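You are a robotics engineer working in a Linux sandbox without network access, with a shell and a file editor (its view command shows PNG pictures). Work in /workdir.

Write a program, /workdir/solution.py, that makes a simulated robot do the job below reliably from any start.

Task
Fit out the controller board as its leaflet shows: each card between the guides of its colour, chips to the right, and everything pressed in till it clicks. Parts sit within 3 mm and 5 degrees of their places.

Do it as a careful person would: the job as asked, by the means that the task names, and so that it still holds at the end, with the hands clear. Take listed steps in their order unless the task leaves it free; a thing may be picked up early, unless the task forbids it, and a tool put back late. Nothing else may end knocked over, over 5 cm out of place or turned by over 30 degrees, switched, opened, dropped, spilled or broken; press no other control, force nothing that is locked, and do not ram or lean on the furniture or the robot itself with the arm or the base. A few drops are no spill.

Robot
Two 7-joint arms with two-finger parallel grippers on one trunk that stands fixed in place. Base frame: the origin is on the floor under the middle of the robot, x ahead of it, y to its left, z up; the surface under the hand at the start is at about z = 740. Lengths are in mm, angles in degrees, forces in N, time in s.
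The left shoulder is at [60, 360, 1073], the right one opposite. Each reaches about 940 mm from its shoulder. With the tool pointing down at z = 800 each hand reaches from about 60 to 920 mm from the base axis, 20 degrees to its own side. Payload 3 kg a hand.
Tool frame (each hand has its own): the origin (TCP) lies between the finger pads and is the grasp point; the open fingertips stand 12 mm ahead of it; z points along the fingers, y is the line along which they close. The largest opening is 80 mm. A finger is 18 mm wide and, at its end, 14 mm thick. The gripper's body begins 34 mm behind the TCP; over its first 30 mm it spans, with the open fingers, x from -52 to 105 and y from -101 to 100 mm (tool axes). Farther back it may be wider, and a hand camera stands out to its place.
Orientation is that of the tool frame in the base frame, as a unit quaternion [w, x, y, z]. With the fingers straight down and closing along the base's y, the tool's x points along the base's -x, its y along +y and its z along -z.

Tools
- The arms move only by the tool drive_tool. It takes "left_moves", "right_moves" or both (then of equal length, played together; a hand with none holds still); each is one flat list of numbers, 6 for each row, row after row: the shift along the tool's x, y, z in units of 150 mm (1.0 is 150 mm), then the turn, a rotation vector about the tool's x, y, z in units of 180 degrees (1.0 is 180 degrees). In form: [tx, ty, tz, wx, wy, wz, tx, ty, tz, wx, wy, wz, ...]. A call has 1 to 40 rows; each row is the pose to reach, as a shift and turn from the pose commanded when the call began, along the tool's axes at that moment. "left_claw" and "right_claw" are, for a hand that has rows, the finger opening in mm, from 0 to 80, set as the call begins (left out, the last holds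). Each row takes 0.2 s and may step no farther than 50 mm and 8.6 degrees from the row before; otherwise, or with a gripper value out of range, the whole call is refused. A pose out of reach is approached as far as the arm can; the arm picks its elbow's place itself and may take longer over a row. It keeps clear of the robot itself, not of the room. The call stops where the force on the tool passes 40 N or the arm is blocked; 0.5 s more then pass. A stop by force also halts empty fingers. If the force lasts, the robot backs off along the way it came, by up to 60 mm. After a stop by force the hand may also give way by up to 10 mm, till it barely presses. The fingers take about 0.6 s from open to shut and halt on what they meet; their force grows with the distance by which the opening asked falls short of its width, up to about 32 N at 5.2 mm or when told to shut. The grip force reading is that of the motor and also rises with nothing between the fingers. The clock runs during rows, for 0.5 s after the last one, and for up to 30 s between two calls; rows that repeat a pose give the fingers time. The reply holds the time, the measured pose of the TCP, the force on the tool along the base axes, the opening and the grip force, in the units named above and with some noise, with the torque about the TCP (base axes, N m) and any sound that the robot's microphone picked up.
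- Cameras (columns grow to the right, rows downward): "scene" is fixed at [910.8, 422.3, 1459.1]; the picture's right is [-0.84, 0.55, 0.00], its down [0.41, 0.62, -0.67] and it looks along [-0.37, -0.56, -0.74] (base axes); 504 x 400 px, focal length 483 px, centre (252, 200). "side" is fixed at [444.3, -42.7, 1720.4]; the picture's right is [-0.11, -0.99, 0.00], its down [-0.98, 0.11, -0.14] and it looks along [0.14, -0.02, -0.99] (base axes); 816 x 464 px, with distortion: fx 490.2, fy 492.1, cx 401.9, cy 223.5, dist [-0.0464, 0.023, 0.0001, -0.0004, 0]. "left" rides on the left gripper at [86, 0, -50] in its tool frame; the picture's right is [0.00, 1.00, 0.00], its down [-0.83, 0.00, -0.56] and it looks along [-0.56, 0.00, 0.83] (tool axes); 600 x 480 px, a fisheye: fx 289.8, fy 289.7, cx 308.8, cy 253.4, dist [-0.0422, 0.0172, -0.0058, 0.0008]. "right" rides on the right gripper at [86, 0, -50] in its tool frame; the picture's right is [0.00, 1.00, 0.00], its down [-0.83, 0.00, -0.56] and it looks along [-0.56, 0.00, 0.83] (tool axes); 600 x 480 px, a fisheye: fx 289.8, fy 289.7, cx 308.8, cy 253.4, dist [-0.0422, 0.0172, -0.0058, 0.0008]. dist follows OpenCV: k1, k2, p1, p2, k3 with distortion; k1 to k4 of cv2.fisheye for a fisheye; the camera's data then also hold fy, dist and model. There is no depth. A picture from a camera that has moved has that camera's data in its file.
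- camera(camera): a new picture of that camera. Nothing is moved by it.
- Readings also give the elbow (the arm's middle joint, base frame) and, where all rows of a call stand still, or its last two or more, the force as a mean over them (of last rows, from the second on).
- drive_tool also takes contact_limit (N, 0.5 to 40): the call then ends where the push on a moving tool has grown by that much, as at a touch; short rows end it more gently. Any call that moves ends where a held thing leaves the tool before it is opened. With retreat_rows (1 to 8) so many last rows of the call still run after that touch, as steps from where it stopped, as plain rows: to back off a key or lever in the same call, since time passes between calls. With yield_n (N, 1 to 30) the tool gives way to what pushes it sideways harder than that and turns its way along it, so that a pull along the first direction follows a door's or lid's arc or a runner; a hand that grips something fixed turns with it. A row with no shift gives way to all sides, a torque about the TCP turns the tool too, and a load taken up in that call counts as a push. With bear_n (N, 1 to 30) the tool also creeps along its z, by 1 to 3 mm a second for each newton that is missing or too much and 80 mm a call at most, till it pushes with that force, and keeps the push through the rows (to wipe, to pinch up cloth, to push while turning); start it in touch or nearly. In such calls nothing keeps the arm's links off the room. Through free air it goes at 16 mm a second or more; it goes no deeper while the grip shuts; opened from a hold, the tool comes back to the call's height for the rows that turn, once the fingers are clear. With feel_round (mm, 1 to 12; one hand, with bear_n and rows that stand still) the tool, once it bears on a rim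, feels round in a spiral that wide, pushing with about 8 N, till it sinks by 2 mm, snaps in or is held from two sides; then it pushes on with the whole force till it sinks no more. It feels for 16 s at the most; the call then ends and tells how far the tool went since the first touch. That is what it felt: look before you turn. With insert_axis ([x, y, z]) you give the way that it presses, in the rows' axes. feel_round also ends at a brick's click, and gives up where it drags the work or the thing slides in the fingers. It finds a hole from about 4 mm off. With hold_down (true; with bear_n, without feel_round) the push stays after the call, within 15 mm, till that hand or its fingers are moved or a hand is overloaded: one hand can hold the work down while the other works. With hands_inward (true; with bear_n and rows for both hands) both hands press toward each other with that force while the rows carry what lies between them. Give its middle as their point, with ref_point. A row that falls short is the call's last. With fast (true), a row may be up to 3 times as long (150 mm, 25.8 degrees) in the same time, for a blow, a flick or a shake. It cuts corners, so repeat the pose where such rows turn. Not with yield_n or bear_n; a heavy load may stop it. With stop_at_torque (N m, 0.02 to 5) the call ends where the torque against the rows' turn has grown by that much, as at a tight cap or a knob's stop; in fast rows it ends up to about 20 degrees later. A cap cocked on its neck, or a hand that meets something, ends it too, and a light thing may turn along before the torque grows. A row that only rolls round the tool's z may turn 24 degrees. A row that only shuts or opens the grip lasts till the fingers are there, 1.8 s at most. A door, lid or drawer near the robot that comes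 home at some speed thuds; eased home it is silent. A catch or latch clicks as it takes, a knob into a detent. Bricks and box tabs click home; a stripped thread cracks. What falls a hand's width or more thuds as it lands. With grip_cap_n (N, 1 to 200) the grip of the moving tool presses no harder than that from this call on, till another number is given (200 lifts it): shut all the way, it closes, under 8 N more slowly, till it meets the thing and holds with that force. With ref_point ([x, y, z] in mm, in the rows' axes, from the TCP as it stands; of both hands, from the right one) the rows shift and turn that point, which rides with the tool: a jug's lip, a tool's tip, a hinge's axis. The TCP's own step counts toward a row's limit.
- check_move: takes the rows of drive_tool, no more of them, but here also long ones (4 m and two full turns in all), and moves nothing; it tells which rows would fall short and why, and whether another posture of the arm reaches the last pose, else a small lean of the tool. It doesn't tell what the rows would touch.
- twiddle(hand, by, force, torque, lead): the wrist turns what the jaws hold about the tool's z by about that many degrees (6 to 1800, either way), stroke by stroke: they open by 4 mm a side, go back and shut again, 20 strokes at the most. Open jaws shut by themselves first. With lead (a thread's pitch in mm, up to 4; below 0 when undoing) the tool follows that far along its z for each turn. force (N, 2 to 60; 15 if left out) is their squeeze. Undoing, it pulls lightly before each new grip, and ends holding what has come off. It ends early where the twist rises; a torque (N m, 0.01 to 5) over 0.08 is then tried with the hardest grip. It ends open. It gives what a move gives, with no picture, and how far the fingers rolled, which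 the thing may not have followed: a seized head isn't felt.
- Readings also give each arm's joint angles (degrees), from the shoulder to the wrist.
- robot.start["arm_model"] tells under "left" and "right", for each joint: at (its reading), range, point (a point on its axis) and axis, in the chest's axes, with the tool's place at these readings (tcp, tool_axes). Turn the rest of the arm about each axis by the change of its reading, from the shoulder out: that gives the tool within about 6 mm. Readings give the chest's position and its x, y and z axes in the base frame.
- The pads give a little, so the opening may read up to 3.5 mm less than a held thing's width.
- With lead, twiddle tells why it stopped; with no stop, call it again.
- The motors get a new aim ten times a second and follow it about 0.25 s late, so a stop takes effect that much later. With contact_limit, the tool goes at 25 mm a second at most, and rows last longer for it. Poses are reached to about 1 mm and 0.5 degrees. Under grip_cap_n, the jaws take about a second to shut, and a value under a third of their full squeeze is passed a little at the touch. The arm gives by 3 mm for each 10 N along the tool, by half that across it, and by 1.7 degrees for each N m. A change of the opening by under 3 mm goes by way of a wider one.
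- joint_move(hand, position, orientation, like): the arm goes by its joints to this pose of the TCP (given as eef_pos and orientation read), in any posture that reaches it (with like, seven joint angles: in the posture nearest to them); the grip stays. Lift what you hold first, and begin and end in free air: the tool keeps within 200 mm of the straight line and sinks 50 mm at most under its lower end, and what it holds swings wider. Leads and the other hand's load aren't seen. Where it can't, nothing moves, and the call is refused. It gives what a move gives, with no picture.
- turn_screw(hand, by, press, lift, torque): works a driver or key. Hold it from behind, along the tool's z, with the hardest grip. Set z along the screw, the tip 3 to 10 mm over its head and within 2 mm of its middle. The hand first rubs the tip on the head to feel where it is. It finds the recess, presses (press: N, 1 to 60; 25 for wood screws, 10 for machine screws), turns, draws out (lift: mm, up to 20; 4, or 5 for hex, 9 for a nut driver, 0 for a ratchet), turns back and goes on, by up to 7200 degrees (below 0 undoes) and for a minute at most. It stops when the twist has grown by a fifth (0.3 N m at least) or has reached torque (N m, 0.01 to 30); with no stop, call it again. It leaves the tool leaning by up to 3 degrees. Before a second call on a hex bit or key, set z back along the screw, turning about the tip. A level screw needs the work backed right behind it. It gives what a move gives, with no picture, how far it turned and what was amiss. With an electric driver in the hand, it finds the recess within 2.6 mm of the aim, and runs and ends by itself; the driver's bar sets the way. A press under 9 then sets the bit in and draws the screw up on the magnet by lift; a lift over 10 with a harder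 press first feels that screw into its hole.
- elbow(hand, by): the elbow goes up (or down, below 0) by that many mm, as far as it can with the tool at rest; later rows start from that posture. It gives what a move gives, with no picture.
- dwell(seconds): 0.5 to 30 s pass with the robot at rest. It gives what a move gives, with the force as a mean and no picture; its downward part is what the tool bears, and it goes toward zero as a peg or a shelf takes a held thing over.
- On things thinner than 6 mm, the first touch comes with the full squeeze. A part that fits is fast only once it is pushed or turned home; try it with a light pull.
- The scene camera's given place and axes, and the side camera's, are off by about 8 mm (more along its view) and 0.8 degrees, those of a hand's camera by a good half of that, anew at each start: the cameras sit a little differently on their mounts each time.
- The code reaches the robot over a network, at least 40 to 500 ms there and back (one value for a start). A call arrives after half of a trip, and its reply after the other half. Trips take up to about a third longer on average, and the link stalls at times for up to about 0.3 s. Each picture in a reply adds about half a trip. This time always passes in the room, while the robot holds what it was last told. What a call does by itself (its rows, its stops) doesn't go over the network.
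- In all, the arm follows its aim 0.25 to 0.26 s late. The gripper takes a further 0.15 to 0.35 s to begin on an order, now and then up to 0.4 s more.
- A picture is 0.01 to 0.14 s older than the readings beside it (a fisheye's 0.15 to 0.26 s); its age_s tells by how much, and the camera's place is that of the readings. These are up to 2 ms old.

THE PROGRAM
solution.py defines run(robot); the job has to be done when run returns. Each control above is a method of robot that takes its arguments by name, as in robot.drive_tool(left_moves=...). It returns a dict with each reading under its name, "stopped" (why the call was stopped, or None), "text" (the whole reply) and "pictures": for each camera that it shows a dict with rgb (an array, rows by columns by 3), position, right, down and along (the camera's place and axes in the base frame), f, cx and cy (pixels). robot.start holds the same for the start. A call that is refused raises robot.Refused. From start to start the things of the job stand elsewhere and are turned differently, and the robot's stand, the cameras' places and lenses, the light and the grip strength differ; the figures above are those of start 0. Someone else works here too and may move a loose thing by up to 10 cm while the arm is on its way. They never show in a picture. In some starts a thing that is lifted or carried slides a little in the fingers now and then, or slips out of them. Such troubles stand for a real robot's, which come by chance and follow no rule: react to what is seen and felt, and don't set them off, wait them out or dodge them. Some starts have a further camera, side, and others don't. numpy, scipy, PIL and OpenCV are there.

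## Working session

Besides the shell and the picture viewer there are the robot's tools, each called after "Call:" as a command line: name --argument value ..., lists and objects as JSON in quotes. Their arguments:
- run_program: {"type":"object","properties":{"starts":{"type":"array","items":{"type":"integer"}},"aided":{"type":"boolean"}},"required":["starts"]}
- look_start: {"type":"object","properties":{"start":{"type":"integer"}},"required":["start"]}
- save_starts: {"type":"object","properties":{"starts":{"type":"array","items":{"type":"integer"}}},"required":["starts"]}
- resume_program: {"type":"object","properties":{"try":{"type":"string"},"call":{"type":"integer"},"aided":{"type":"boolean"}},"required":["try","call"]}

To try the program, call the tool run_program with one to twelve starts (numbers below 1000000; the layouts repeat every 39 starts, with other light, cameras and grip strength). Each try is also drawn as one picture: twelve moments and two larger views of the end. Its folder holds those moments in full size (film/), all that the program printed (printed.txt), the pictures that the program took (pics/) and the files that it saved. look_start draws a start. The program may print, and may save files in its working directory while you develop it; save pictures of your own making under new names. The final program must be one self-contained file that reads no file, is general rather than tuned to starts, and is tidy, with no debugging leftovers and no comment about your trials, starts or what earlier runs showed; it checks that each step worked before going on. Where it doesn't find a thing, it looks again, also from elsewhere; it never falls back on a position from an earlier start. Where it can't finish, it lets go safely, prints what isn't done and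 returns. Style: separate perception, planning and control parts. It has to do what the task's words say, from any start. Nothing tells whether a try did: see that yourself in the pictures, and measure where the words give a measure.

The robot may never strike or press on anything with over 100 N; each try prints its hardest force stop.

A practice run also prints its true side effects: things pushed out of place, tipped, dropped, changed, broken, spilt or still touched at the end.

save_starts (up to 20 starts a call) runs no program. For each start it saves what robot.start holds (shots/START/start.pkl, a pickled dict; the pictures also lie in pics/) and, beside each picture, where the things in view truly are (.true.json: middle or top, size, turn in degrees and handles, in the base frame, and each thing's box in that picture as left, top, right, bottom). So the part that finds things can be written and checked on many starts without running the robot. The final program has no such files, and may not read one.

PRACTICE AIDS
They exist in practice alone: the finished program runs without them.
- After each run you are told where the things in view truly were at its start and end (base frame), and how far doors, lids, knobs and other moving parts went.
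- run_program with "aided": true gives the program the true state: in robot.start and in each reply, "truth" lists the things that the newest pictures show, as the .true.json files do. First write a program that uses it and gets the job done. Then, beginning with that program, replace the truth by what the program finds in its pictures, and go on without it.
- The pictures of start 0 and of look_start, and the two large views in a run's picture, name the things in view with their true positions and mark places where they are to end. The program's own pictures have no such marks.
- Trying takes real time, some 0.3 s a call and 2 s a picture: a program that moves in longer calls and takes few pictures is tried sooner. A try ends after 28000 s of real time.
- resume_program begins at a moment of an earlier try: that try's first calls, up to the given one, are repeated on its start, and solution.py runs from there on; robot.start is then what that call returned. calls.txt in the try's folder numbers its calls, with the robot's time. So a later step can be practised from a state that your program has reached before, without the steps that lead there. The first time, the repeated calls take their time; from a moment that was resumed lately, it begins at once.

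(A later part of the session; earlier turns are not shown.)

```bash
cd /workdir && cat src/p_arm.py src/k_motion.py
```

```text
# ======================================================================================
# Control
# ======================================================================================

# About how many N push the hand aside by 1 mm.
SIDE_STIFFNESS = 4


class Setback(Exception):
    """A step did not go as planned; the robot has to look and plan again."""


class Hand:
    """One arm's moves, its latest readings, and the part that it holds."""

    def __init__(self, robot, name):
        self.robot, self.name = robot, name
        self.kinematics = Kinematics(robot.start, name)
        self.part = self.grip = self.width = self.first_down = None
        self.clicks = 0
        self.note(robot.start)
        self.mount = inverse(self.pose) @ View(robot.start["pictures"][name], name).stated

    def note(self, reply):
        self.pose = read_pose(reply, self.name)
        self.joints = self.kinematics.solve(self.pose[None], np.array([reply[f"{self.name}_joint angles"]]), 4)[0][0]
        self.opening, self.force = reply[f"{self.name}_grip_width"], np.array(reply[f"{self.name}_wrist_force"])
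        self.clicks += bool(re.search(r"heard:.*(snap|click)", reply["text"]))
        return reply

    def call(self, control, **arguments):
        try:
            return self.note(getattr(self.robot, control)(**arguments))
        except self.robot.Refused as refusal:
            raise Setback(f"the {self.name} arm refused a move: {refusal}") from None

    def has_hold(self):
        return self.part is not None and self.opening > 1

    def knows_grip(self):
        """Whether the part sits in the fingers as planned."""
        return self.width is not None and abs(self.opening + 1 - self.width) < 3

    def height_over(self, pose):
        return self.pose[2, 3] - pose[2, 3]

    def follow(self, path, halvings=3):
        """Go through the postures; a move that is refused is tried in two halves."""
        if path is None:
            raise Setback(f"the {self.name} arm has no free way")
        for joints in path:
            pose = self.kinematics.forward(joints)[0]
            x, y, z, w = Rotation.from_matrix(pose[:3, :3]).as_quat().tolist()
            try:
                reply = self.call("joint_move", hand=self.name, position=pose[:3, 3].tolist(),
                                  orientation=[w, x, y, z], like=joints.tolist())
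            except Setback:
                if not halvings:
                    raise
                self.follow([(self.joints + joints) / 2, joints], halvings - 1)
            else:
                if reply["stopped"]:
                    raise Setback(f"the {self.name} arm was stopped on its way")

    def drive(self, shifts, opening=None, **options):
        """Move without turning, through shifts that are given along the base axes."""
        rows = np.pad(shifts @ self.pose[:3, :3] / 150, ((0, 0), (0, 3)))
        options[f"{self.name}_moves"] = rows.ravel().tolist()
        if opening is not None:
            options[f"{self.name}_claw"] = float(np.clip(opening, 0, 80))
        return self.call("drive_tool", **options)

    def grope(self, rise, force, pace=4.0):
        """Move up or down, by pace mm a row, until the push has grown by the force; tells whether it did."""
        heights = np.linspace(0, rise, int(min(abs(rise) / pace, 39)) + 2)[1:]
        return bool(self.drive(np.outer(heights, EZ), contact_limit=force)["stopped"])

    def push(self, force, enough=lambda: False):
        """Push down step by step till it clicks, bears the force or is told enough, and ease off.

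        The arm gives sideways under load, which would cock a part, so each step steers against that.
        """
        clicks, place, aim = self.clicks, self.pose[:2, 3], self.pose[:3, 3]
        for _ in range(12):
            step = np.append(place - self.pose[:2, 3] + self.force[:2] / SIDE_STIFFNESS, -2.5)
            if self.drive(step[None])["stopped"]:
                return
            aim = aim + step
            if self.clicks > clicks or self.force[2] > force or enough():
                break
        self.drive((self.pose[:3, 3] - aim)[None])

    def bear_down(self, shifts, force, **options):
        return self.drive(shifts, bear_n=force, insert_axis=(-self.pose[2, :3]).tolist(), **options)

    def feel_in(self, force, width):
        """Feel downward for a hole and push into it; tells whether one was felt."""
        return "sank" in (self.bear_down(np.zeros((2, 3)), force, feel_round=width)["stopped"] or "")

    def rock(self, force, radius):
        """Bear down while going round in a circle that widens and shrinks again."""
        radii = radius * np.interp(np.arange(30), (0, 10, 24, 29), (0, 1, 1, 0))
        self.bear_down(radii[:, None] * (turn(np.outer(30 * np.arange(30), EZ)) @ EX), force)

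    def set_opening(self, opening):
        self.drive(np.zeros((1, 3)), opening)
        if opening and abs(self.opening - min(opening, 80)) > 1.5:
            self.drive(np.zeros((3, 3)), opening)

    def settle(self):
        self.call("dwell", seconds=0.5)

    def picture(self):
        self.settle()
        return self.robot.camera(camera=self.name)["pictures"][self.name]
# ======================================================================================
# Planning
# ======================================================================================

MARGINS = (12, 8, 5, 3, 2, 1)
MARGIN_COSTS = np.array([0, 0.2, 0.6, 1.4, 3, 6, np.inf])
SAFE_HEIGHT = TABLE + 110
DOWN = np.diag([-1.0, 1, -1])


class Kinematics:
    """Joint angles to tool poses and back, for many poses at once."""

    def __init__(self, start, hand):
        model = start["arm_model"][hand]
        chest = frame(start["chest position"], np.transpose(start["chest axes"]))
        self.axes = unit(np.array(model["axis"]) @ chest[:3, :3].T)
        self.points = carry(chest, np.array(model["point"], float))
        self.tool = chest @ frame(model["tcp"], np.transpose(model["tool_axes"]))
        self.at = np.array(model["at"])
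        self.low, self.high = np.transpose(model["range"]) + [[6], [-6]]
        self.cross = np.cross(np.eye(3), self.axes[:, None])
        self.shoulder = self.points[0]
        self.side = np.sign(self.shoulder[1])

    def forward(self, joints):
        """The tool's poses, and a point on and the direction of each joint's axis."""
        angles = np.radians(joints - self.at)[..., None, None]
        turns = np.eye(3) + np.sin(angles) * self.cross + (1 - np.cos(angles)) * (self.cross @ self.cross)
        steps = frame(self.points - (turns @ self.points[..., None])[..., 0], turns)
        links = [steps[..., 0, :, :]]
        for i in range(1, 7):
            links.append(links[-1] @ steps[..., i, :, :])
        links = np.stack(links, -3)
        points = (links[..., :3, :3] @ self.points[..., None])[..., 0] + links[..., :3, 3]
        return links[..., -1, :, :] @ self.tool, points, (links[..., :3, :3] @ self.axes[..., None])[..., 0]

    def solve(self, poses, seeds, rounds=25):
        """Joint angles near the seeds that reach the poses, and whether they do.

        A joint that runs into its limit leaves the work to the others.
        """
        joints = wanted = np.clip(seeds, self.low, self.high)
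        for _ in range(rounds):
            tool, points, axes = self.forward(joints)
            twist = np.cross(tool[:, :3, :3], poses[:, :3, :3], axis=1).sum(2) / 2
            facing = np.einsum("nij,nij->n", tool[:, :3, :3], poses[:, :3, :3]) > 1
            twist = np.where(facing[:, None], twist, unit(twist))
            error = np.hstack([(poses[:, :3, 3] - tool[:, :3, 3]) / 300, twist])
            if np.abs(error).max() < 2e-4:
                break
            jacobian = np.concatenate([np.cross(axes, tool[:, None, :3, 3] - points) / 300, axes], 2)
            weighted = jacobian * np.where(joints == wanted, [1, 1, 0.15, 1, 1, 1, 1], 0.005)[..., None]
            damping = (1e-4 + 0.05 * (error ** 2).sum(1))[:, None, None] * np.eye(6)
            step = weighted @ np.linalg.solve(np.swapaxes(jacobian, 1, 2) @ weighted + damping, error[..., None])
            wanted = joints + np.clip(np.degrees(step[..., 0]), -30, 30)
            joints = np.clip(wanted, self.low, self.high)
        return joints, np.abs(error).max(1) < 1e-3

    def seeds(self, poses, swivel):
        """A posture with the elbow up, turned toward each pose."""
        wrist = poses[:, :3, 3] - 207 * poses[:, :3, 2] - self.shoulder
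        bearing = np.degrees(np.arctan2(wrist[:, 1], wrist[:, 0]))
        joints = np.tile([0.0, 30, swivel, 100, 0, 50, 0], (len(poses), 1))
        joints[:, 0] = bearing * self.axes[0, 2] - swivel * 0.7
        tool, _, axes = self.forward(joints)
        a, b = tool[:, :3, :2], poses[:, :3, :2]
        sine = np.einsum("nij,ni->n", np.cross(a, b, axis=1), axes[:, 6])
        roll = np.degrees(np.arctan2(sine, np.einsum("nij,nij->n", a, b)))
        middle = (self.low[6] + self.high[6]) / 2
        joints[:, 6] = (roll - middle + 180) % 360 - 180 + middle
        return joints

    def stretch(self, poses):
        """The least distance from shoulder to wrist that each pose needs."""
        axis = poses[..., :3, 2]
        offset = poses[..., :3, 3] - 207 * axis - self.shoulder
        along = (offset * axis).sum(-1)
        return np.hypot(along, np.linalg.norm(offset - along[..., None] * axis, axis=-1) - 88)

    def bulk(self, joints):
        """Points on the skin of the elbow, the forearm and the wrist."""
        tool, points, _ = self.forward(joints)
        elbow, wrist = points[:, 3], points[:, 4]
        balls = ((elbow, 128), (0.6 * elbow + 0.4 * wrist, 105), (0.25 * elbow + 0.75 * wrist, 105), (wrist, 75),
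                 (carry(tool, -190 * EZ), 65))
        ways = unit(grid((-1, 0, 1), (-1, 0, 1), (-1, 0)))
        return np.concatenate([centre[:, None] + radius * ways for centre, radius in balls], 1)


class Terrain:
    """The height of everything as seen from above, grown sideways by each of the margins."""

    CORNER, SIZE = np.array([100, -900]), np.array([1200, 1600])

    def __init__(self, groups):
        height = np.full(self.SIZE, TABLE, np.float32)
        solids = join(groups)
        for pose, half, is_round in zip(solids.pose, solids.half, solids.round):
            if half.min() > 0.3:
                self.stamp(height, pose, np.maximum(half, 3), is_round)
        self.height, self.levels = height, {}
        for margin in range(1, MARGINS[0] + 1):
            shape = cv2.MORPH_RECT if margin % 5 in (2, 4) else cv2.MORPH_CROSS
            height = cv2.dilate(height, cv2.getStructuringElement(shape, (3, 3)))
            if margin in MARGINS:
                self.levels[margin] = height.ravel()

    def stamp(self, height, pose, half, is_round):
        extent = np.abs(pose[:3, :3]) @ half
        low, high = (np.clip(np.rint(pose[:2, 3] + side * (extent[:2] + 1)) - self.CORNER, 0, self.SIZE).astype(int)
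                     for side in (-1, 1))
        patch, top = height[low[0]:high[0], low[1]:high[1]], pose[2, 3] + extent[2]
        if patch.size > 1e5 and pose[2, 2] > 0.999:
            np.maximum(patch, top, out=patch)
        elif patch.size:
            above = grid(np.arange(low[0], high[0]), np.arange(low[1], high[1]), [top + 1]) + [*self.CORNER, 0]
            drop = pierce(carry(inverse(pose), above), -pose[2, :3], half, is_round)
            np.maximum(patch, (top + 1 - drop).reshape(patch.shape), out=patch)

    def cells(self, points):
        x, y = (np.clip(points[..., k] + (0.5 - self.CORNER[k]).item(), 0, self.SIZE[k] - 1).astype(np.int32)
                for k in (0, 1))
        return x * self.SIZE[1].item() + y

    def room(self, points, skim=False):
        """For each set of points, the index of the widest margin that it keeps.

        Points that skim may come close to what is right under them.
        """
        cells, heights = self.cells(points).ravel(), points[..., 2].ravel()
        tight = np.flatnonzero(heights < self.levels[MARGINS[0]][cells] + MARGINS[0])
        rank = np.zeros(len(points), int)
        for margin in MARGINS:
            tight = tight[heights[tight] < self.levels[margin][cells[tight]] + (0.7 if skim else margin)]
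            rank[np.unique(tight // points.shape[1])] += 1
        return rank

    def room_at(self, poses, points, skim=False):
        """The same for points that are carried to each of the poses."""
        poses, points = poses.astype(np.float32), points.astype(np.float32)
        return np.concatenate([self.room(carry(poses[k:k + 400], points), skim) for k in range(0, len(poses) + 1, 400)])

    def free_spots(self, low, high, count=3):
        """Places between two corners with much bare table around them."""
        room = cv2.distanceTransform((self.height < TABLE + 1).astype(np.uint8), cv2.DIST_L2, 5)
        places = grid(np.arange(low[0], high[0], 10), np.arange(low[1], high[1], 10))
        room = np.minimum(room.ravel()[self.cells(places)], 125)
        score = np.where(room > 40, room - 0.1 * np.linalg.norm(places - places.mean(0), axis=1), -np.inf)
        spots = []
        while len(spots) < count and score.max() > -np.inf:
            spots.append(places[score.argmax()])
            score[np.linalg.norm(places - spots[-1], axis=1) < 150] = -np.inf
        return spots


def hand_skin():
    """Points on the shut fingers, and on the rest of the hand with some room to spare."""
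    fingers, rest = hand_solids(0.02)
    tips = np.unique(fingers.lattice(6, skin=True)[0].round(2), axis=0)
    fine, coarse = (rest.lattice(step, inset=-1.5, skin=True)[0] for step in (8, 16))
    return tips, np.vstack([fine[fine[:, 2] > -53], coarse[coarse[:, 2] <= -53]])


FINGER_SKIN, HAND_SKIN = hand_skin()


def finger_skin(opening):
    return FINGER_SKIN + np.outer(np.sign(FINGER_SKIN[:, 1]), EY * opening / 2)


class Router:
    """Postures and joint paths of one arm that keep clear of the terrain."""

    def __init__(self, arm, terrain, opening=0.0, load=np.zeros((0, 3))):
        self.arm, self.terrain = arm, terrain
        self.skin = np.vstack([finger_skin(opening), load, HAND_SKIN])

    def postures(self, poses, rise=0):
        """Joint angles for each pose, from which the tool can also rise, and what they cost."""
        joints, costs = np.zeros((len(poses), 7)), np.full(len(poses), np.inf)
        for swivel, penalty in ((0, 0), (-30, 0.3), (30, 0.5), (-60, 0.8), (-90, 1.2)):
            rows = np.flatnonzero((costs > penalty + 0.5) & (self.arm.stretch(poses) < 717))
            if not len(rows):
                break
            low, reached = self.arm.solve(poses[rows], self.arm.seeds(poses[rows], swivel))
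            high, risen = self.arm.solve(shifted(poses[rows], rise * EZ), low)
            free = self.terrain.room(np.hstack([self.arm.bulk(low), self.arm.bulk(high)])) == 0
            bent = np.clip(1.5 - np.abs(low[:, 5]) / 15, 0, 2) + np.clip(np.abs(low[:, 4]) / 40 - 1.5, 0, 2)
            slack = np.minimum([low, high] - self.arm.low, self.arm.high - [low, high]).min((0, 2))
            cost = penalty + bent + np.clip(1.5 - slack / 4, 0, 2)
            cost[~(reached & risen & free & (np.abs(high - low).max(1) < 45))] = np.inf
            better = cost < costs[rows]
            joints[rows[better]], costs[rows[better]] = low[better], cost[better]
        return joints, costs

    def follow(self, joints, pose):
        """The posture at a pose near the given one, or None."""
        found, reached = self.arm.solve(pose[None], joints[None])
        return found[0] if reached[0] else None

    def pose(self, joints):
        return self.arm.forward(joints)[0]

    def rise(self, poses):
        """How far the hand and its load have to rise to be over all that may stand on the table."""
        return SAFE_HEIGHT - poses[..., 2, 3] - (poses[..., 2, :3] @ self.skin.T).min(-1)

    def approach(self, pose):
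        """From how high above a pose the hand has to move with care."""
        rises = np.arange(10, 101, 5)
        return rises[self.terrain.room_at(shifted(pose, np.outer(rises, EZ)), self.skin).clip(1).argmin()]

    def room(self, path):
        return np.maximum(self.terrain.room_at(self.pose(path), self.skin), self.terrain.room(self.arm.bulk(path)))

    def is_free(self, start, goal):
        path = np.linspace(start, goal, int(np.abs(goal - start).max() / 1.5) + 3)
        rank, rise = self.room(path), self.rise(self.pose(path))
        return rank.max() <= max(1, rank[0], rank[-1]) and rank[1:-1].max() < len(MARGINS) \
            and rise.max() <= max(12, rise[0] + 1, rise[-1] + 1)

    def bow(self, start, goal):
        """How far the tool strays from the straight line, and how far it sinks under its lower end."""
        places = self.pose(np.linspace(start, goal, 9))[:, :3, 3]
        stray = np.linalg.norm(np.cross(places - places[0], unit(places[-1] - places[0])), axis=1).max()
        return stray, places[[0, -1], 2].min() - places[:, 2].min()

    def straight(self, start, pose, tolerance):
        """Postures along a straight line to the pose, or None."""
        goal = self.follow(start, pose)
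        if goal is None or self.bow(start, goal)[0] <= tolerance:
            return None if goal is None else [goal]
        here = self.pose(start)
        first = self.straight(start, nudged(here, difference(here, pose) / 2), tolerance)
        second = first and self.straight(first[-1], pose, tolerance)
        return second and first + second

    def split(self, start, goal):
        stray, sink = self.bow(start, goal)
        if stray < 150 and sink < 35 and np.abs(goal - start).max() < 140:
            return [goal]
        return self.split(start, (start + goal) / 2) + self.split((start + goal) / 2, goal)

    def route(self, start, goal):
        """Postures that lead from start to goal, over higher ground where need be, or None."""
        def raised(joints, rise):
            higher = self.follow(joints, shifted(self.pose(joints), rise * EZ)) if rise else None
            return [] if higher is None else [higher]

        middle = (start + goal) / 2
        tucked = np.array([middle[0], -15, 0, 120, 0, 70, middle[6]])
        rises = sorted(itertools.product((0, 50, 110, 190), repeat=2), key=lambda pair: sum(pair) + 60 * all(pair))
        for via, (first, last) in itertools.product(([], [tucked]), rises):
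            stops = [start] + raised(start, first) + via + raised(goal, last) + [goal]
            if all(self.is_free(a, b) for a, b in zip(stops, stops[1:])):
                return [joints for a, b in zip(stops, stops[1:]) for joints in self.split(a, b)]
        return None


def viewpoints(mount, target, distance, yaw, pitch):
    """Poses of the tool that aim its camera at the target, from the one asked for to easier ones."""
    poses = []
    for farther, lean, share in ((0, 0, 1), (25, 0, 1), (0, 15, 1), (30, 15, 1), (30, 25, 1), (30, 25, 0.7),
                                 (70, 30, 0.5)):
        rotation = turn(-lean * EY) @ turn(share * yaw * EZ) @ turn(pitch * EY) @ DOWN
        poses.append(frame(target - rotation @ (mount[:3, 3] + (distance + farther) * mount[:3, 2]), rotation))
    return np.array(poses)
```

```bash
cd /workdir && cat src/g_scene.py; cat res.py; cat tmp/x1.py; cat log.py
```

```text
@dataclass(eq=False)
class Thing:
    """A thing and what is known of it. Its pose is None while it is lost or in a hand."""
    kind: str
    pose: np.ndarray = None
    last_seen: np.ndarray = None
    held: bool = False
    step: int = None
    seated: bool = False

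    @property
    def shape(self):
        return SHAPES[self.kind]

    @property
    def place(self):
        return carry(self.pose, self.shape.body)

    def lose(self, place=None):
        self.last_seen = self.place if place is None else place
        self.pose, self.held, self.step, self.seated = None, False, None, False


class Scene:
    """All that the robot knows of the bench."""

    def __init__(self, start):
        self.errors = np.zeros((2, 6))
        self.first_views = [View(picture, name, read_pose(start, name) if name in HANDS else None, 80)
                            for name, picture in start["pictures"].items()]
        self.table_colours = {view.camera: view.table_colour for view in self.first_views}
        self.board, self.leaflet, self.block, self.stand = map(Thing, ("board", "leaflet", "block", "stand"))
        self.parts = [Thing(kind) for kind, _ in STEPS]

    def view(self, picture, hand, tool, opening):
        view = View(picture, hand, tool, opening, self.table_colours[hand])
        view.pose = nudged(view.stated, self.errors[HANDS.index(hand)])
        return view

    def loose(self):
        """The things that may move, those that are easiest to tell apart first."""
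        return [self.stand, self.block] + sorted(self.parts, key=lambda part: part.kind == "relay")

    def lost(self):
        return [thing for thing in self.loose() if thing.pose is None and not thing.held]

    def socket(self, step):
        return self.board.pose @ STEPS[step][1]

    def slots(self, kind):
        """The stand or block that can hold such a part upright, and the part's poses in its slots."""
        if "card" in kind and self.stand.pose is not None:
            chips_right = yawed((0, 0, 0), 0 if self.stand.pose[1, 1] > 0 else 180)
            return self.stand, [frame((0, y, SLOT_FLOOR)) @ chips_right @ CARD_LEAN for y in STAND_SLOTS]
        if kind == "fuse" and self.block.pose is not None:
            return self.block, [frame((0, y, SLOT_FLOOR)) for y in BLOCK_SLOTS]
        return None, []

    def holder_of(self, kind, pose):
        """The stand or block in whose slot such a part stands, or None."""
        holder = self.slots(kind)[0]
        upright = holder and pose[2, 2] > 0.9 and abs(pose[2, 1]) < 0.2
        return holder if upright and holder.shape.solids.at(holder.pose).contains(pose[:3, 3]) else None

    def on_board(self, part):
        return (np.abs(carry(inverse(self.board.pose), part.place)) < self.board.shape.half)[:2].all()

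    def surroundings(self):
        """The walls of the corner that the bench stands in, and the next workplace on the left."""
        if self.board.pose is None:
            return [box("unknown", (400, 2000), (0, 300), (1050, 0)).at(frame(TABLE * EZ))]
        solids = [box("unknown", (2000, 400), (0, 1300), (0, -745)), box("unknown", (400, 2000), (0, 1300), (520, 0)),
                  box("unknown", (800, 400), (0, 60), (0, 660)), box("unknown", (800, 2000), (0, 0.2), (-840, 0)),
                  box("unknown", (200, 600), (0, 297), (100, 620)).at(frame(90 * EX) @ LEAFLET_LEAN)]
        if self.leaflet.pose is None:
            solids.append(box("unknown", (2, 700), (0, 297)).at(frame(90 * EX) @ LEAFLET_LEAN))
        return [group.at(frame(self.board.pose[:3, 3])) for group in solids]

    def solids(self, *without):
        things = [self.board, self.leaflet] + self.loose()
        return self.surroundings() + [thing.shape.solids.at(thing.pose) for thing in things
                                      if thing.pose is not None and thing not in without]

    def guess_board(self, views):
        for view in views:
            view.paint([], anew=True)
        poses = frame(grid(np.arange(500, 1000, 25), np.arange(-300, 300, 25), [TABLE]))
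        self.board.pose = search(views, SHAPES["board's rim"], poses, np.array([15, 15, 0, 0, 0, 2]))[0]

    def measure_board(self, views):
        """Calibrate the hands' cameras on the board, and place it and its leaflet; tells whether that worked."""
        for reach in (16, 4):
            self.errors, quality = calibrate(views, self.board.pose, reach)
            for view in views:
                view.paint([], anew=True)
            pose = search(views, SHAPES["board's rim"], self.board.pose[None], np.array([8, 8, 0, 0, 0, 2]))[0]
            self.board.pose = refine(views, self.board.shape, pose, [], 5 * ON_TABLE, stages=((4, 4), (3, 0), (2, 0)))
        for view in views:
            view.paint([self.board.shape.solids.at(self.board.pose)])
        poses = self.board.pose @ frame(grid(np.arange(85, 160, 8), np.arange(-150, 200, 20), [0]))
        self.leaflet.pose = search(views, SHAPES["leaflet's foot"], poses, np.array([4, 12, 0, 0, 0, 1.5]))[0]
        gain = agreement(views, self.board.shape, self.board.pose, self.surroundings())[0]
        return quality > 0.4 and gain > 0.3

    def seek(self, views, nearby=False):
        """Find the lost things in the views, all over the bench or only near where they were."""
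        self.confirm(views)
        for view in views:
            view.paint(self.solids(), anew=True)
        found = []
        for thing in self.lost():
            corners = self.board.pose[:2, 3] + [(-440, -540), (270, 440)]
            if nearby and thing.last_seen is not None:
                corners = np.clip(thing.last_seen[:2] + [[-170], [170]], *corners)
            thing.pose = self.find_in_slots(views, thing)
            if thing.pose is None:
                thing.pose = self.find(views, thing, *corners)
            if thing.pose is not None:
                found.append(thing)
                for view in views:
                    view.paint([thing.shape.solids.at(thing.pose)])
        for thing in found:
            self.measure(nearest_views(views, thing.place + 15 * EZ) or views, thing)
            self.note_socket(thing)

    def confirm(self, views):
        """Measure again what the views show well, and lose what is no longer there."""
        for thing in self.loose():
            if thing.pose is None or thing.seated:
                continue
            close = [view for view in views if np.linalg.norm(thing.place - view.eye) < 340]
            gain, area = agreement(close, thing.shape, thing.pose, self.solids(thing))
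            if area > thing.shape.shadow:
                self.measure(close, thing) if gain > 0.15 else thing.lose()

    def find_in_slots(self, views, thing):
        """The pose of a part that stands in a slot, straight or askew, or None."""
        holder, slots = self.slots(thing.kind)
        if not slots:
            return None
        views, others, shape = nearest_views(views, holder.place + 80 * EZ), self.solids(), thing.shape
        slots = holder.pose @ np.array(slots)
        support = votes(views, shape.colour, carry(slots, shape.body + grid((-8, 0, 8), (-3, 3), [4]))) if views else 0
        if np.max(support) < 0.2:
            return None
        pose = search(views, shape, slots[None, support.mean(1).argmax()], np.array([2, 2, 0, 0, 0, 0]), rounds=3)[0]
        straight = refine(views, shape, pose, others, 2 * IN_SLOT)
        askew = polish(views, shape, search(views, shape, pose[None], np.array([4, 4, 4, 8, 8, 3]))[0], others)
        pose, gain, _ = best_of(views, shape, [straight, askew], others, (1.3, askew[2, 2] < 0.99))
        return pose if gain > (0.25 if holder is self.stand else 0.6) else None

    def find(self, views, thing, low, high):
        """The best fit at the places whose colour suggests the thing, or None."""
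        layers = [(TABLE + 4, TABLE + 38), (TABLE + 38, TABLE + 66), (TABLE + 70, TABLE + 95)]
        others, best, most = self.solids(), None, 0.1
        for bottom, top in layers:
            for place in candidates(views, thing.shape, (*low, bottom), (*high, top)):
                pose, gain, area = fit_at(views, thing.shape, place, others)
                worth = gain ** 2 * area / thing.shape.shadow
                if gain > 0.3 and worth > most and not join(others).contains(carry(pose, thing.shape.body)):
                    best, most = pose, worth
                    if gain > 0.45 and worth > 0.8:
                        return best
        return best

    def measure(self, views, thing):
        """Refine a thing's pose now that its neighbours are known; a card may turn out to face the other way."""
        shape, others, sigma = thing.shape, self.solids(thing), 2 * freedom(thing.shape, thing.pose)
        poses = [thing.pose, thing.pose @ yawed((0, 0, 0), 180)][:1 + ("card" in thing.kind)]
        poses = [refine(views, shape, pose, others, sigma, stages=((4, 3), (2, 0), (2, 0))) for pose in poses]
        thing.pose = best_of(views, shape, poses, others, [1.03, 1][:len(poses)])[0]

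    def note_socket(self, thing):
        """Mark a part that stands in a socket of its kind."""
        for step, (kind, _) in enumerate(STEPS):
            offs = difference(self.socket(step), thing.pose @ thing.shape.spins)
            within = np.abs(offs) < [3, 3, min(thing.shape.entry - 1, 20), 8, 8, 10]
            if kind == thing.kind and within.all(1).any():
                thing.step = step

    def review(self, view, target=None):
        """Refine the target, and lose what the view doesn't show in its place; tells whether all is there.

        A holder may have moved together with the parts in its slots, so these are lost together.
        """
        gone = []
        for thing in self.loose():
            if thing.pose is None or thing.seated or np.linalg.norm(thing.place - view.eye) > 330:
                continue
            pose, gain, area = thing.pose, *agreement([view], thing.shape, thing.pose, self.solids(thing))
            if thing is target and area > 40:
                pose, gain = self.track(view, thing)
            in_full = view.lens.shows(view.project(carry(pose, thing.shape.corners))).all()
            if (gain < -0.05 and area > 40) if thing is target else (gain < -0.1 and area > 150 and in_full):
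                gone.append(thing)
            thing.pose = pose
        holders = {thing: self.holder_of(thing.kind, thing.pose) for thing in self.loose() if thing.pose is not None}
        doubtful = gone + [holders[thing] for thing in gone]
        for thing, holder in holders.items():
            if thing in doubtful or (holder and holder in doubtful):
                thing.lose()
        return not gone

    def track(self, view, thing):
        """A thing's pose in one view, and its gain, which is -1 if it has clearly moved."""
        shape, others, sigma = thing.shape, self.solids(thing), freedom(thing.shape, thing.pose)
        view.paint(others, anew=True)
        moved = search([view], shape, thing.pose[None], np.array([5, 5, 0, 0, 0, 6 * (shape.turns < 3)]))[0]
        poses = [refine([view], shape, pose, others, sigma, stages=((3, 3), (2, 0), (2, 0)))
                 for pose in (thing.pose, moved)]
        pose, gain, _ = best_of([view], shape, poses, others, (1.1, 1))
        return pose, gain if np.linalg.norm(carry(pose, shape.body) - thing.place) < 5 else -1

    def slide(self, view, shape, tool, grip, first_down):
        """How far a held part has slid sideways of the plumb line, along the tool's axes.

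        It slides with gravity, as that pulled when the part was taken or as it pulls now.
        """
        edges, down = Edges(view, shape, tool @ inverse(grip), self.solids(), 28), -tool[2, :3]
        if not edges.enough:
            return np.zeros(3)
        amounts, rates = grid(*[np.arange(0, 8.5, 0.35)] * 2), edges.rates(tool).T
        slides = amounts @ [first_down, down] * [1, 0, 1]
        play = grid((-0.4, 0, 0.4), (-0.5, 0, 0.5), (-0.4, 0, 0.4), [0], (-1.5, 0, 1.5), [0]) @ rates
        support = np.max([edges.support(slides @ rates[:3] + offsets) for offsets in play], 0)
        best = slides[(support - 0.15 * amounts.sum(1) - 0.5 * (amounts > 0).sum(1)).argmax()]
        return (best - best @ down * down) * [1, 0, 1]

    def rules_out(self, view, shape, pose):
        """Whether the view clearly shows that a held part is not in this pose."""
        gain, area = agreement([view], shape, pose, self.solids())
        return gain < -0.2 and area > 150

    def heights(self, views):
        """How far each part in a socket stands above its place; NaN where the views show that it isn't there."""
        heights = {}
        for part in [part for part in self.parts if part.step is not None]:
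            shape, others, socket = part.shape, self.solids(part), self.socket(part.step)
            poses = [refine(views, shape, shifted(socket, rise * EZ), others, 0.3 * IN_SLOT + [0, 0, 3, 0, 0, 0])
                     for rise in (0, 7)]
            pose, gain, _ = best_of(views, shape, poses, others, (1.02, 1))
            heights[part] = np.nan if gain < -0.1 else pose[2, 3] - socket[2, 3]
        return heights
"""python res.py RUN N [extra.py]: build a dev solution that goes on from snap N of a run; prints the call to resume at."""
import sys,pickle,base64,zlib,numpy as np
from build import source
run,n=sys.argv[1],int(sys.argv[2])
colours,S=pickle.load(open(f'runs/{run}/snap.pkl','rb')); s={k:v for k,v in S[n].items() if k not in('pic','truth')}
def plain(v):
    if isinstance(v,dict): return {k:plain(x) for k,x in v.items()}
    if isinstance(v,list): return [plain(x) for x in v]
    if isinstance(v,np.ndarray): return 'ARR'+repr(v.tolist())+'RRA'
    if isinstance(v,np.generic): return v.item()
    return v
text=repr(plain([colours,s])).replace("'ARR","np.array(").replace("RRA'",")")
pre=open('tmp/m.py').read()+f'''
COL,STATE={text}
_init=Job.__init__
def _resumed(self,robot):
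    r=robot.dwell(seconds=0.5)
    robot.start=dict(r,arm_model=MODEL['arm_model'],pictures={{h:robot.camera(camera=h)['pictures'][h] for h in HANDS}})
    _init(self,robot); sc=self.scene; sc.table_colours,sc.errors=COL,STATE['errors']
    sc.board.pose,sc.leaflet.pose=STATE['board'],STATE['leaflet']
    T=[Thing(**t) for t in STATE['things']]; sc.stand,sc.block,sc.parts=T[0],T[1],T[2:]
    if STATE['kind']:
        h=self.hands[STATE['hand']]; h.part=[t for t in T if t.held][0]; h.grip=STATE['grip']; h.first_down=-h.pose[2,:3]; h.width=width_at(h.part.shape,h.grip)
Job.__init__=_resumed
'''
open('solution.py','w').write(source()+'\n\n'+pre+''.join('\n\n'+open(f).read() for f in ['log.py']+sys.argv[3:]))
print('call',s['call'],open(f'runs/{run}/calls.txt').read().split('\n')[s['call']-1])
def _work(self):
    for step in self.undone()[:1]:
        self.persist(lambda: step not in self.undone(), lambda: self.advance(step, loosely=False), tries=7)
Job.work=_work
Job.withdraw=lambda s:None


import pickle, time, traceback
LOG, SNAP = [], []
def _fmt(v): return np.array2string(np.asarray(v, float), precision=1, suppress_small=True, separator=',').replace(' ', '')
def _log(*a): LOG.append(' '.join(map(str, a)))
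_run = run
def run(robot):
    clock, job = [0], [None]
    def wrap(cls, name, after=None, before=None):
        old = getattr(cls, name)
        def new(self, *a, **k):
            b = before(self, *a, **k) if before else None
            r = old(self, *a, **k)
            if after: after(self, r, b, *a, **k)
            return r
        setattr(cls, name, new)
    calls = [0]
    def on_call(h, r, b, control, **k):
        clock[0] = r['t']; calls[0] += 1
        heard = re.findall(r'heard:[^\n]*', r['text']); went = re.findall(r'first touch: [^\n]*', r['text'])
        if control == 'drive_tool' or r['stopped'] or heard:
            kind = 'feel%g/%g' % (k['bear_n'], k.get('feel_round', 0)) if 'bear_n' in k else 'grope%g' % k['contact_limit'] if 'contact_limit' in k else control[:5]
            _log(f"    #{calls[0]} {r['t']:.0f}s {h.name[0]} {kind} {_fmt(h.pose[:3,3])} F{_fmt(r[h.name+'_wrist_force'])} w{h.opening}", *went, *heard, (r['stopped'] or '').split(': ', 1)[-1][:50])
    wrap(Hand, 'call', on_call)
    def on_view(e, v, b, hand):
        calls[0] += 1; job[0] = e; sc = e.scene; v.number = len(SNAP)
        SNAP.append(dict(hand=hand.name, tool=hand.pose, opening=hand.opening, errors=sc.errors, board=sc.board.pose, leaflet=sc.leaflet.pose, call=calls[0],
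                         things=[dict(vars(t)) for t in sc.loose()], grip=hand.grip, kind=hand.part and hand.part.kind, pic=dict(hand.last), truth=last[0]))
        if hand.part and last[0]:
            P = hand.pose @ inverse(hand.grip); c = carry(P, (hand.part.shape.corners.min(0) + hand.part.shape.corners.max(0)) / 2)
            t = min(last[0], key=lambda t: np.linalg.norm(t['centre'] - c))
            _log(f"    v{v.number} TRUE {_fmt((t['centre'] - c) @ hand.pose[:3, :3])} tilt {t['tilt']} vs {np.degrees(np.arccos(min(1, P[2, 2]))):.0f}")
    last, camera = [None], robot.camera
    def my_camera(**k):
        r = camera(**k); last[0] = r.get('truth'); return r
    robot.camera = my_camera
    def on_pic(h, p, b): h.last = dict(p, rgb=cv2.imencode('.jpg', p['rgb'], [cv2.IMWRITE_JPEG_QUALITY, 97, cv2.IMWRITE_JPEG_SAMPLING_FACTOR, cv2.IMWRITE_JPEG_SAMPLING_FACTOR_444])[1])
    wrap(Hand, 'picture', on_pic); wrap(Explorer, 'view', on_view)
    tilt = lambda P: round(np.degrees(np.arccos(min(1, -P[2, 2]))))
    wrap(Handler, 'pick', before=lambda s, part, t: _log(f'PICK #{calls[0]} {part.kind} {_fmt(part.place)} {t.hand} {'w%.0f' % width_at(part.shape, t.grip) if t.stop else 'ROUGH'} open{t.opening:.0f} tilt{tilt(part.pose @ t.grip)} cost{t.cost:.1f}'))
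    wrap(Handler, 'place', before=lambda s, h, t: _log(f'  PLACE #{calls[0]} {t.stop.way} tool{_fmt((t.target @ h.grip)[:3, 3])} tilt{tilt(t.target @ h.grip)} rel{t.release:.0f}'))
    wrap(Handler, 'press', before=lambda s, p, n, t: _log(f'PRESS #{calls[0]} {p.kind} {n} {_fmt(t[:3, 3])} tilt{tilt(t)}'))
    wrap(Handler, 'put_aside', before=lambda s, *a: _log('ASIDE'))
    wrap(Scene, 'track', lambda s, r, b, v, t: _log(f'    v{v.number} track {t.kind} {_fmt(carry(r[0], t.shape.body) - t.place)} {_fmt(difference(t.pose, r[0])[3:])} g{r[1]:.2f}'))
    wrap(Scene, 'slide', lambda s, r, b, v, *a: _log(f'    v{v.number} inhand', _fmt(r)))
    wrap(Scene, 'review', lambda s, r, b, v, t=None: r or _log(f'    v{v.number} LOST', [x.kind for x in s.lost()]))
    wrap(Scene, 'seek', lambda s, r, b, V, nearby=False: _log(f'SEEK v{V[0].number}-{V[-1].number}', [(t.kind, None if t.pose is None else _fmt(t.place) + ' up%.2f' % t.pose[2, 2]) for t in b] if len(b) < 15 else '', 'lost', [x.kind for x in s.lost()]), lambda s, *a, **k: s.lost())
    wrap(Scene, 'heights', lambda s, r, b, V: _log(f'HEIGHTS v{V[0].number}', _fmt(list(r.values()))))
    wrap(Job, 'shut_in', lambda s, r, b: _log('BOARD', _fmt(s.scene.board.pose[:2, 3]), 'early', r, 'errors', _fmt(s.scene.errors.ravel())))
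    wrap(Hand, 'follow', before=lambda h, p, n=3: n < 3 and _log('!! halving', _fmt(h.joints), _fmt(p[-1])))
    wrap(Setback, '__init__', lambda s, r, b, m: _log(f'!! #{calls[0]} {m}'))
    t0 = time.process_time()
    try: _run(robot)
    except Exception:
        _log(traceback.format_exc()); print(traceback.format_exc()[-600:])
    finally:
        print(f'cpu {time.process_time() - t0:.0f} sim {clock[0]:.0f} calls {calls[0]}')
        open('log.txt', 'w').write('\n'.join(LOG) + '\n')
        pickle.dump((job[0].scene.table_colours if job[0] else None, SNAP), open('snap.pkl', 'wb'))
```

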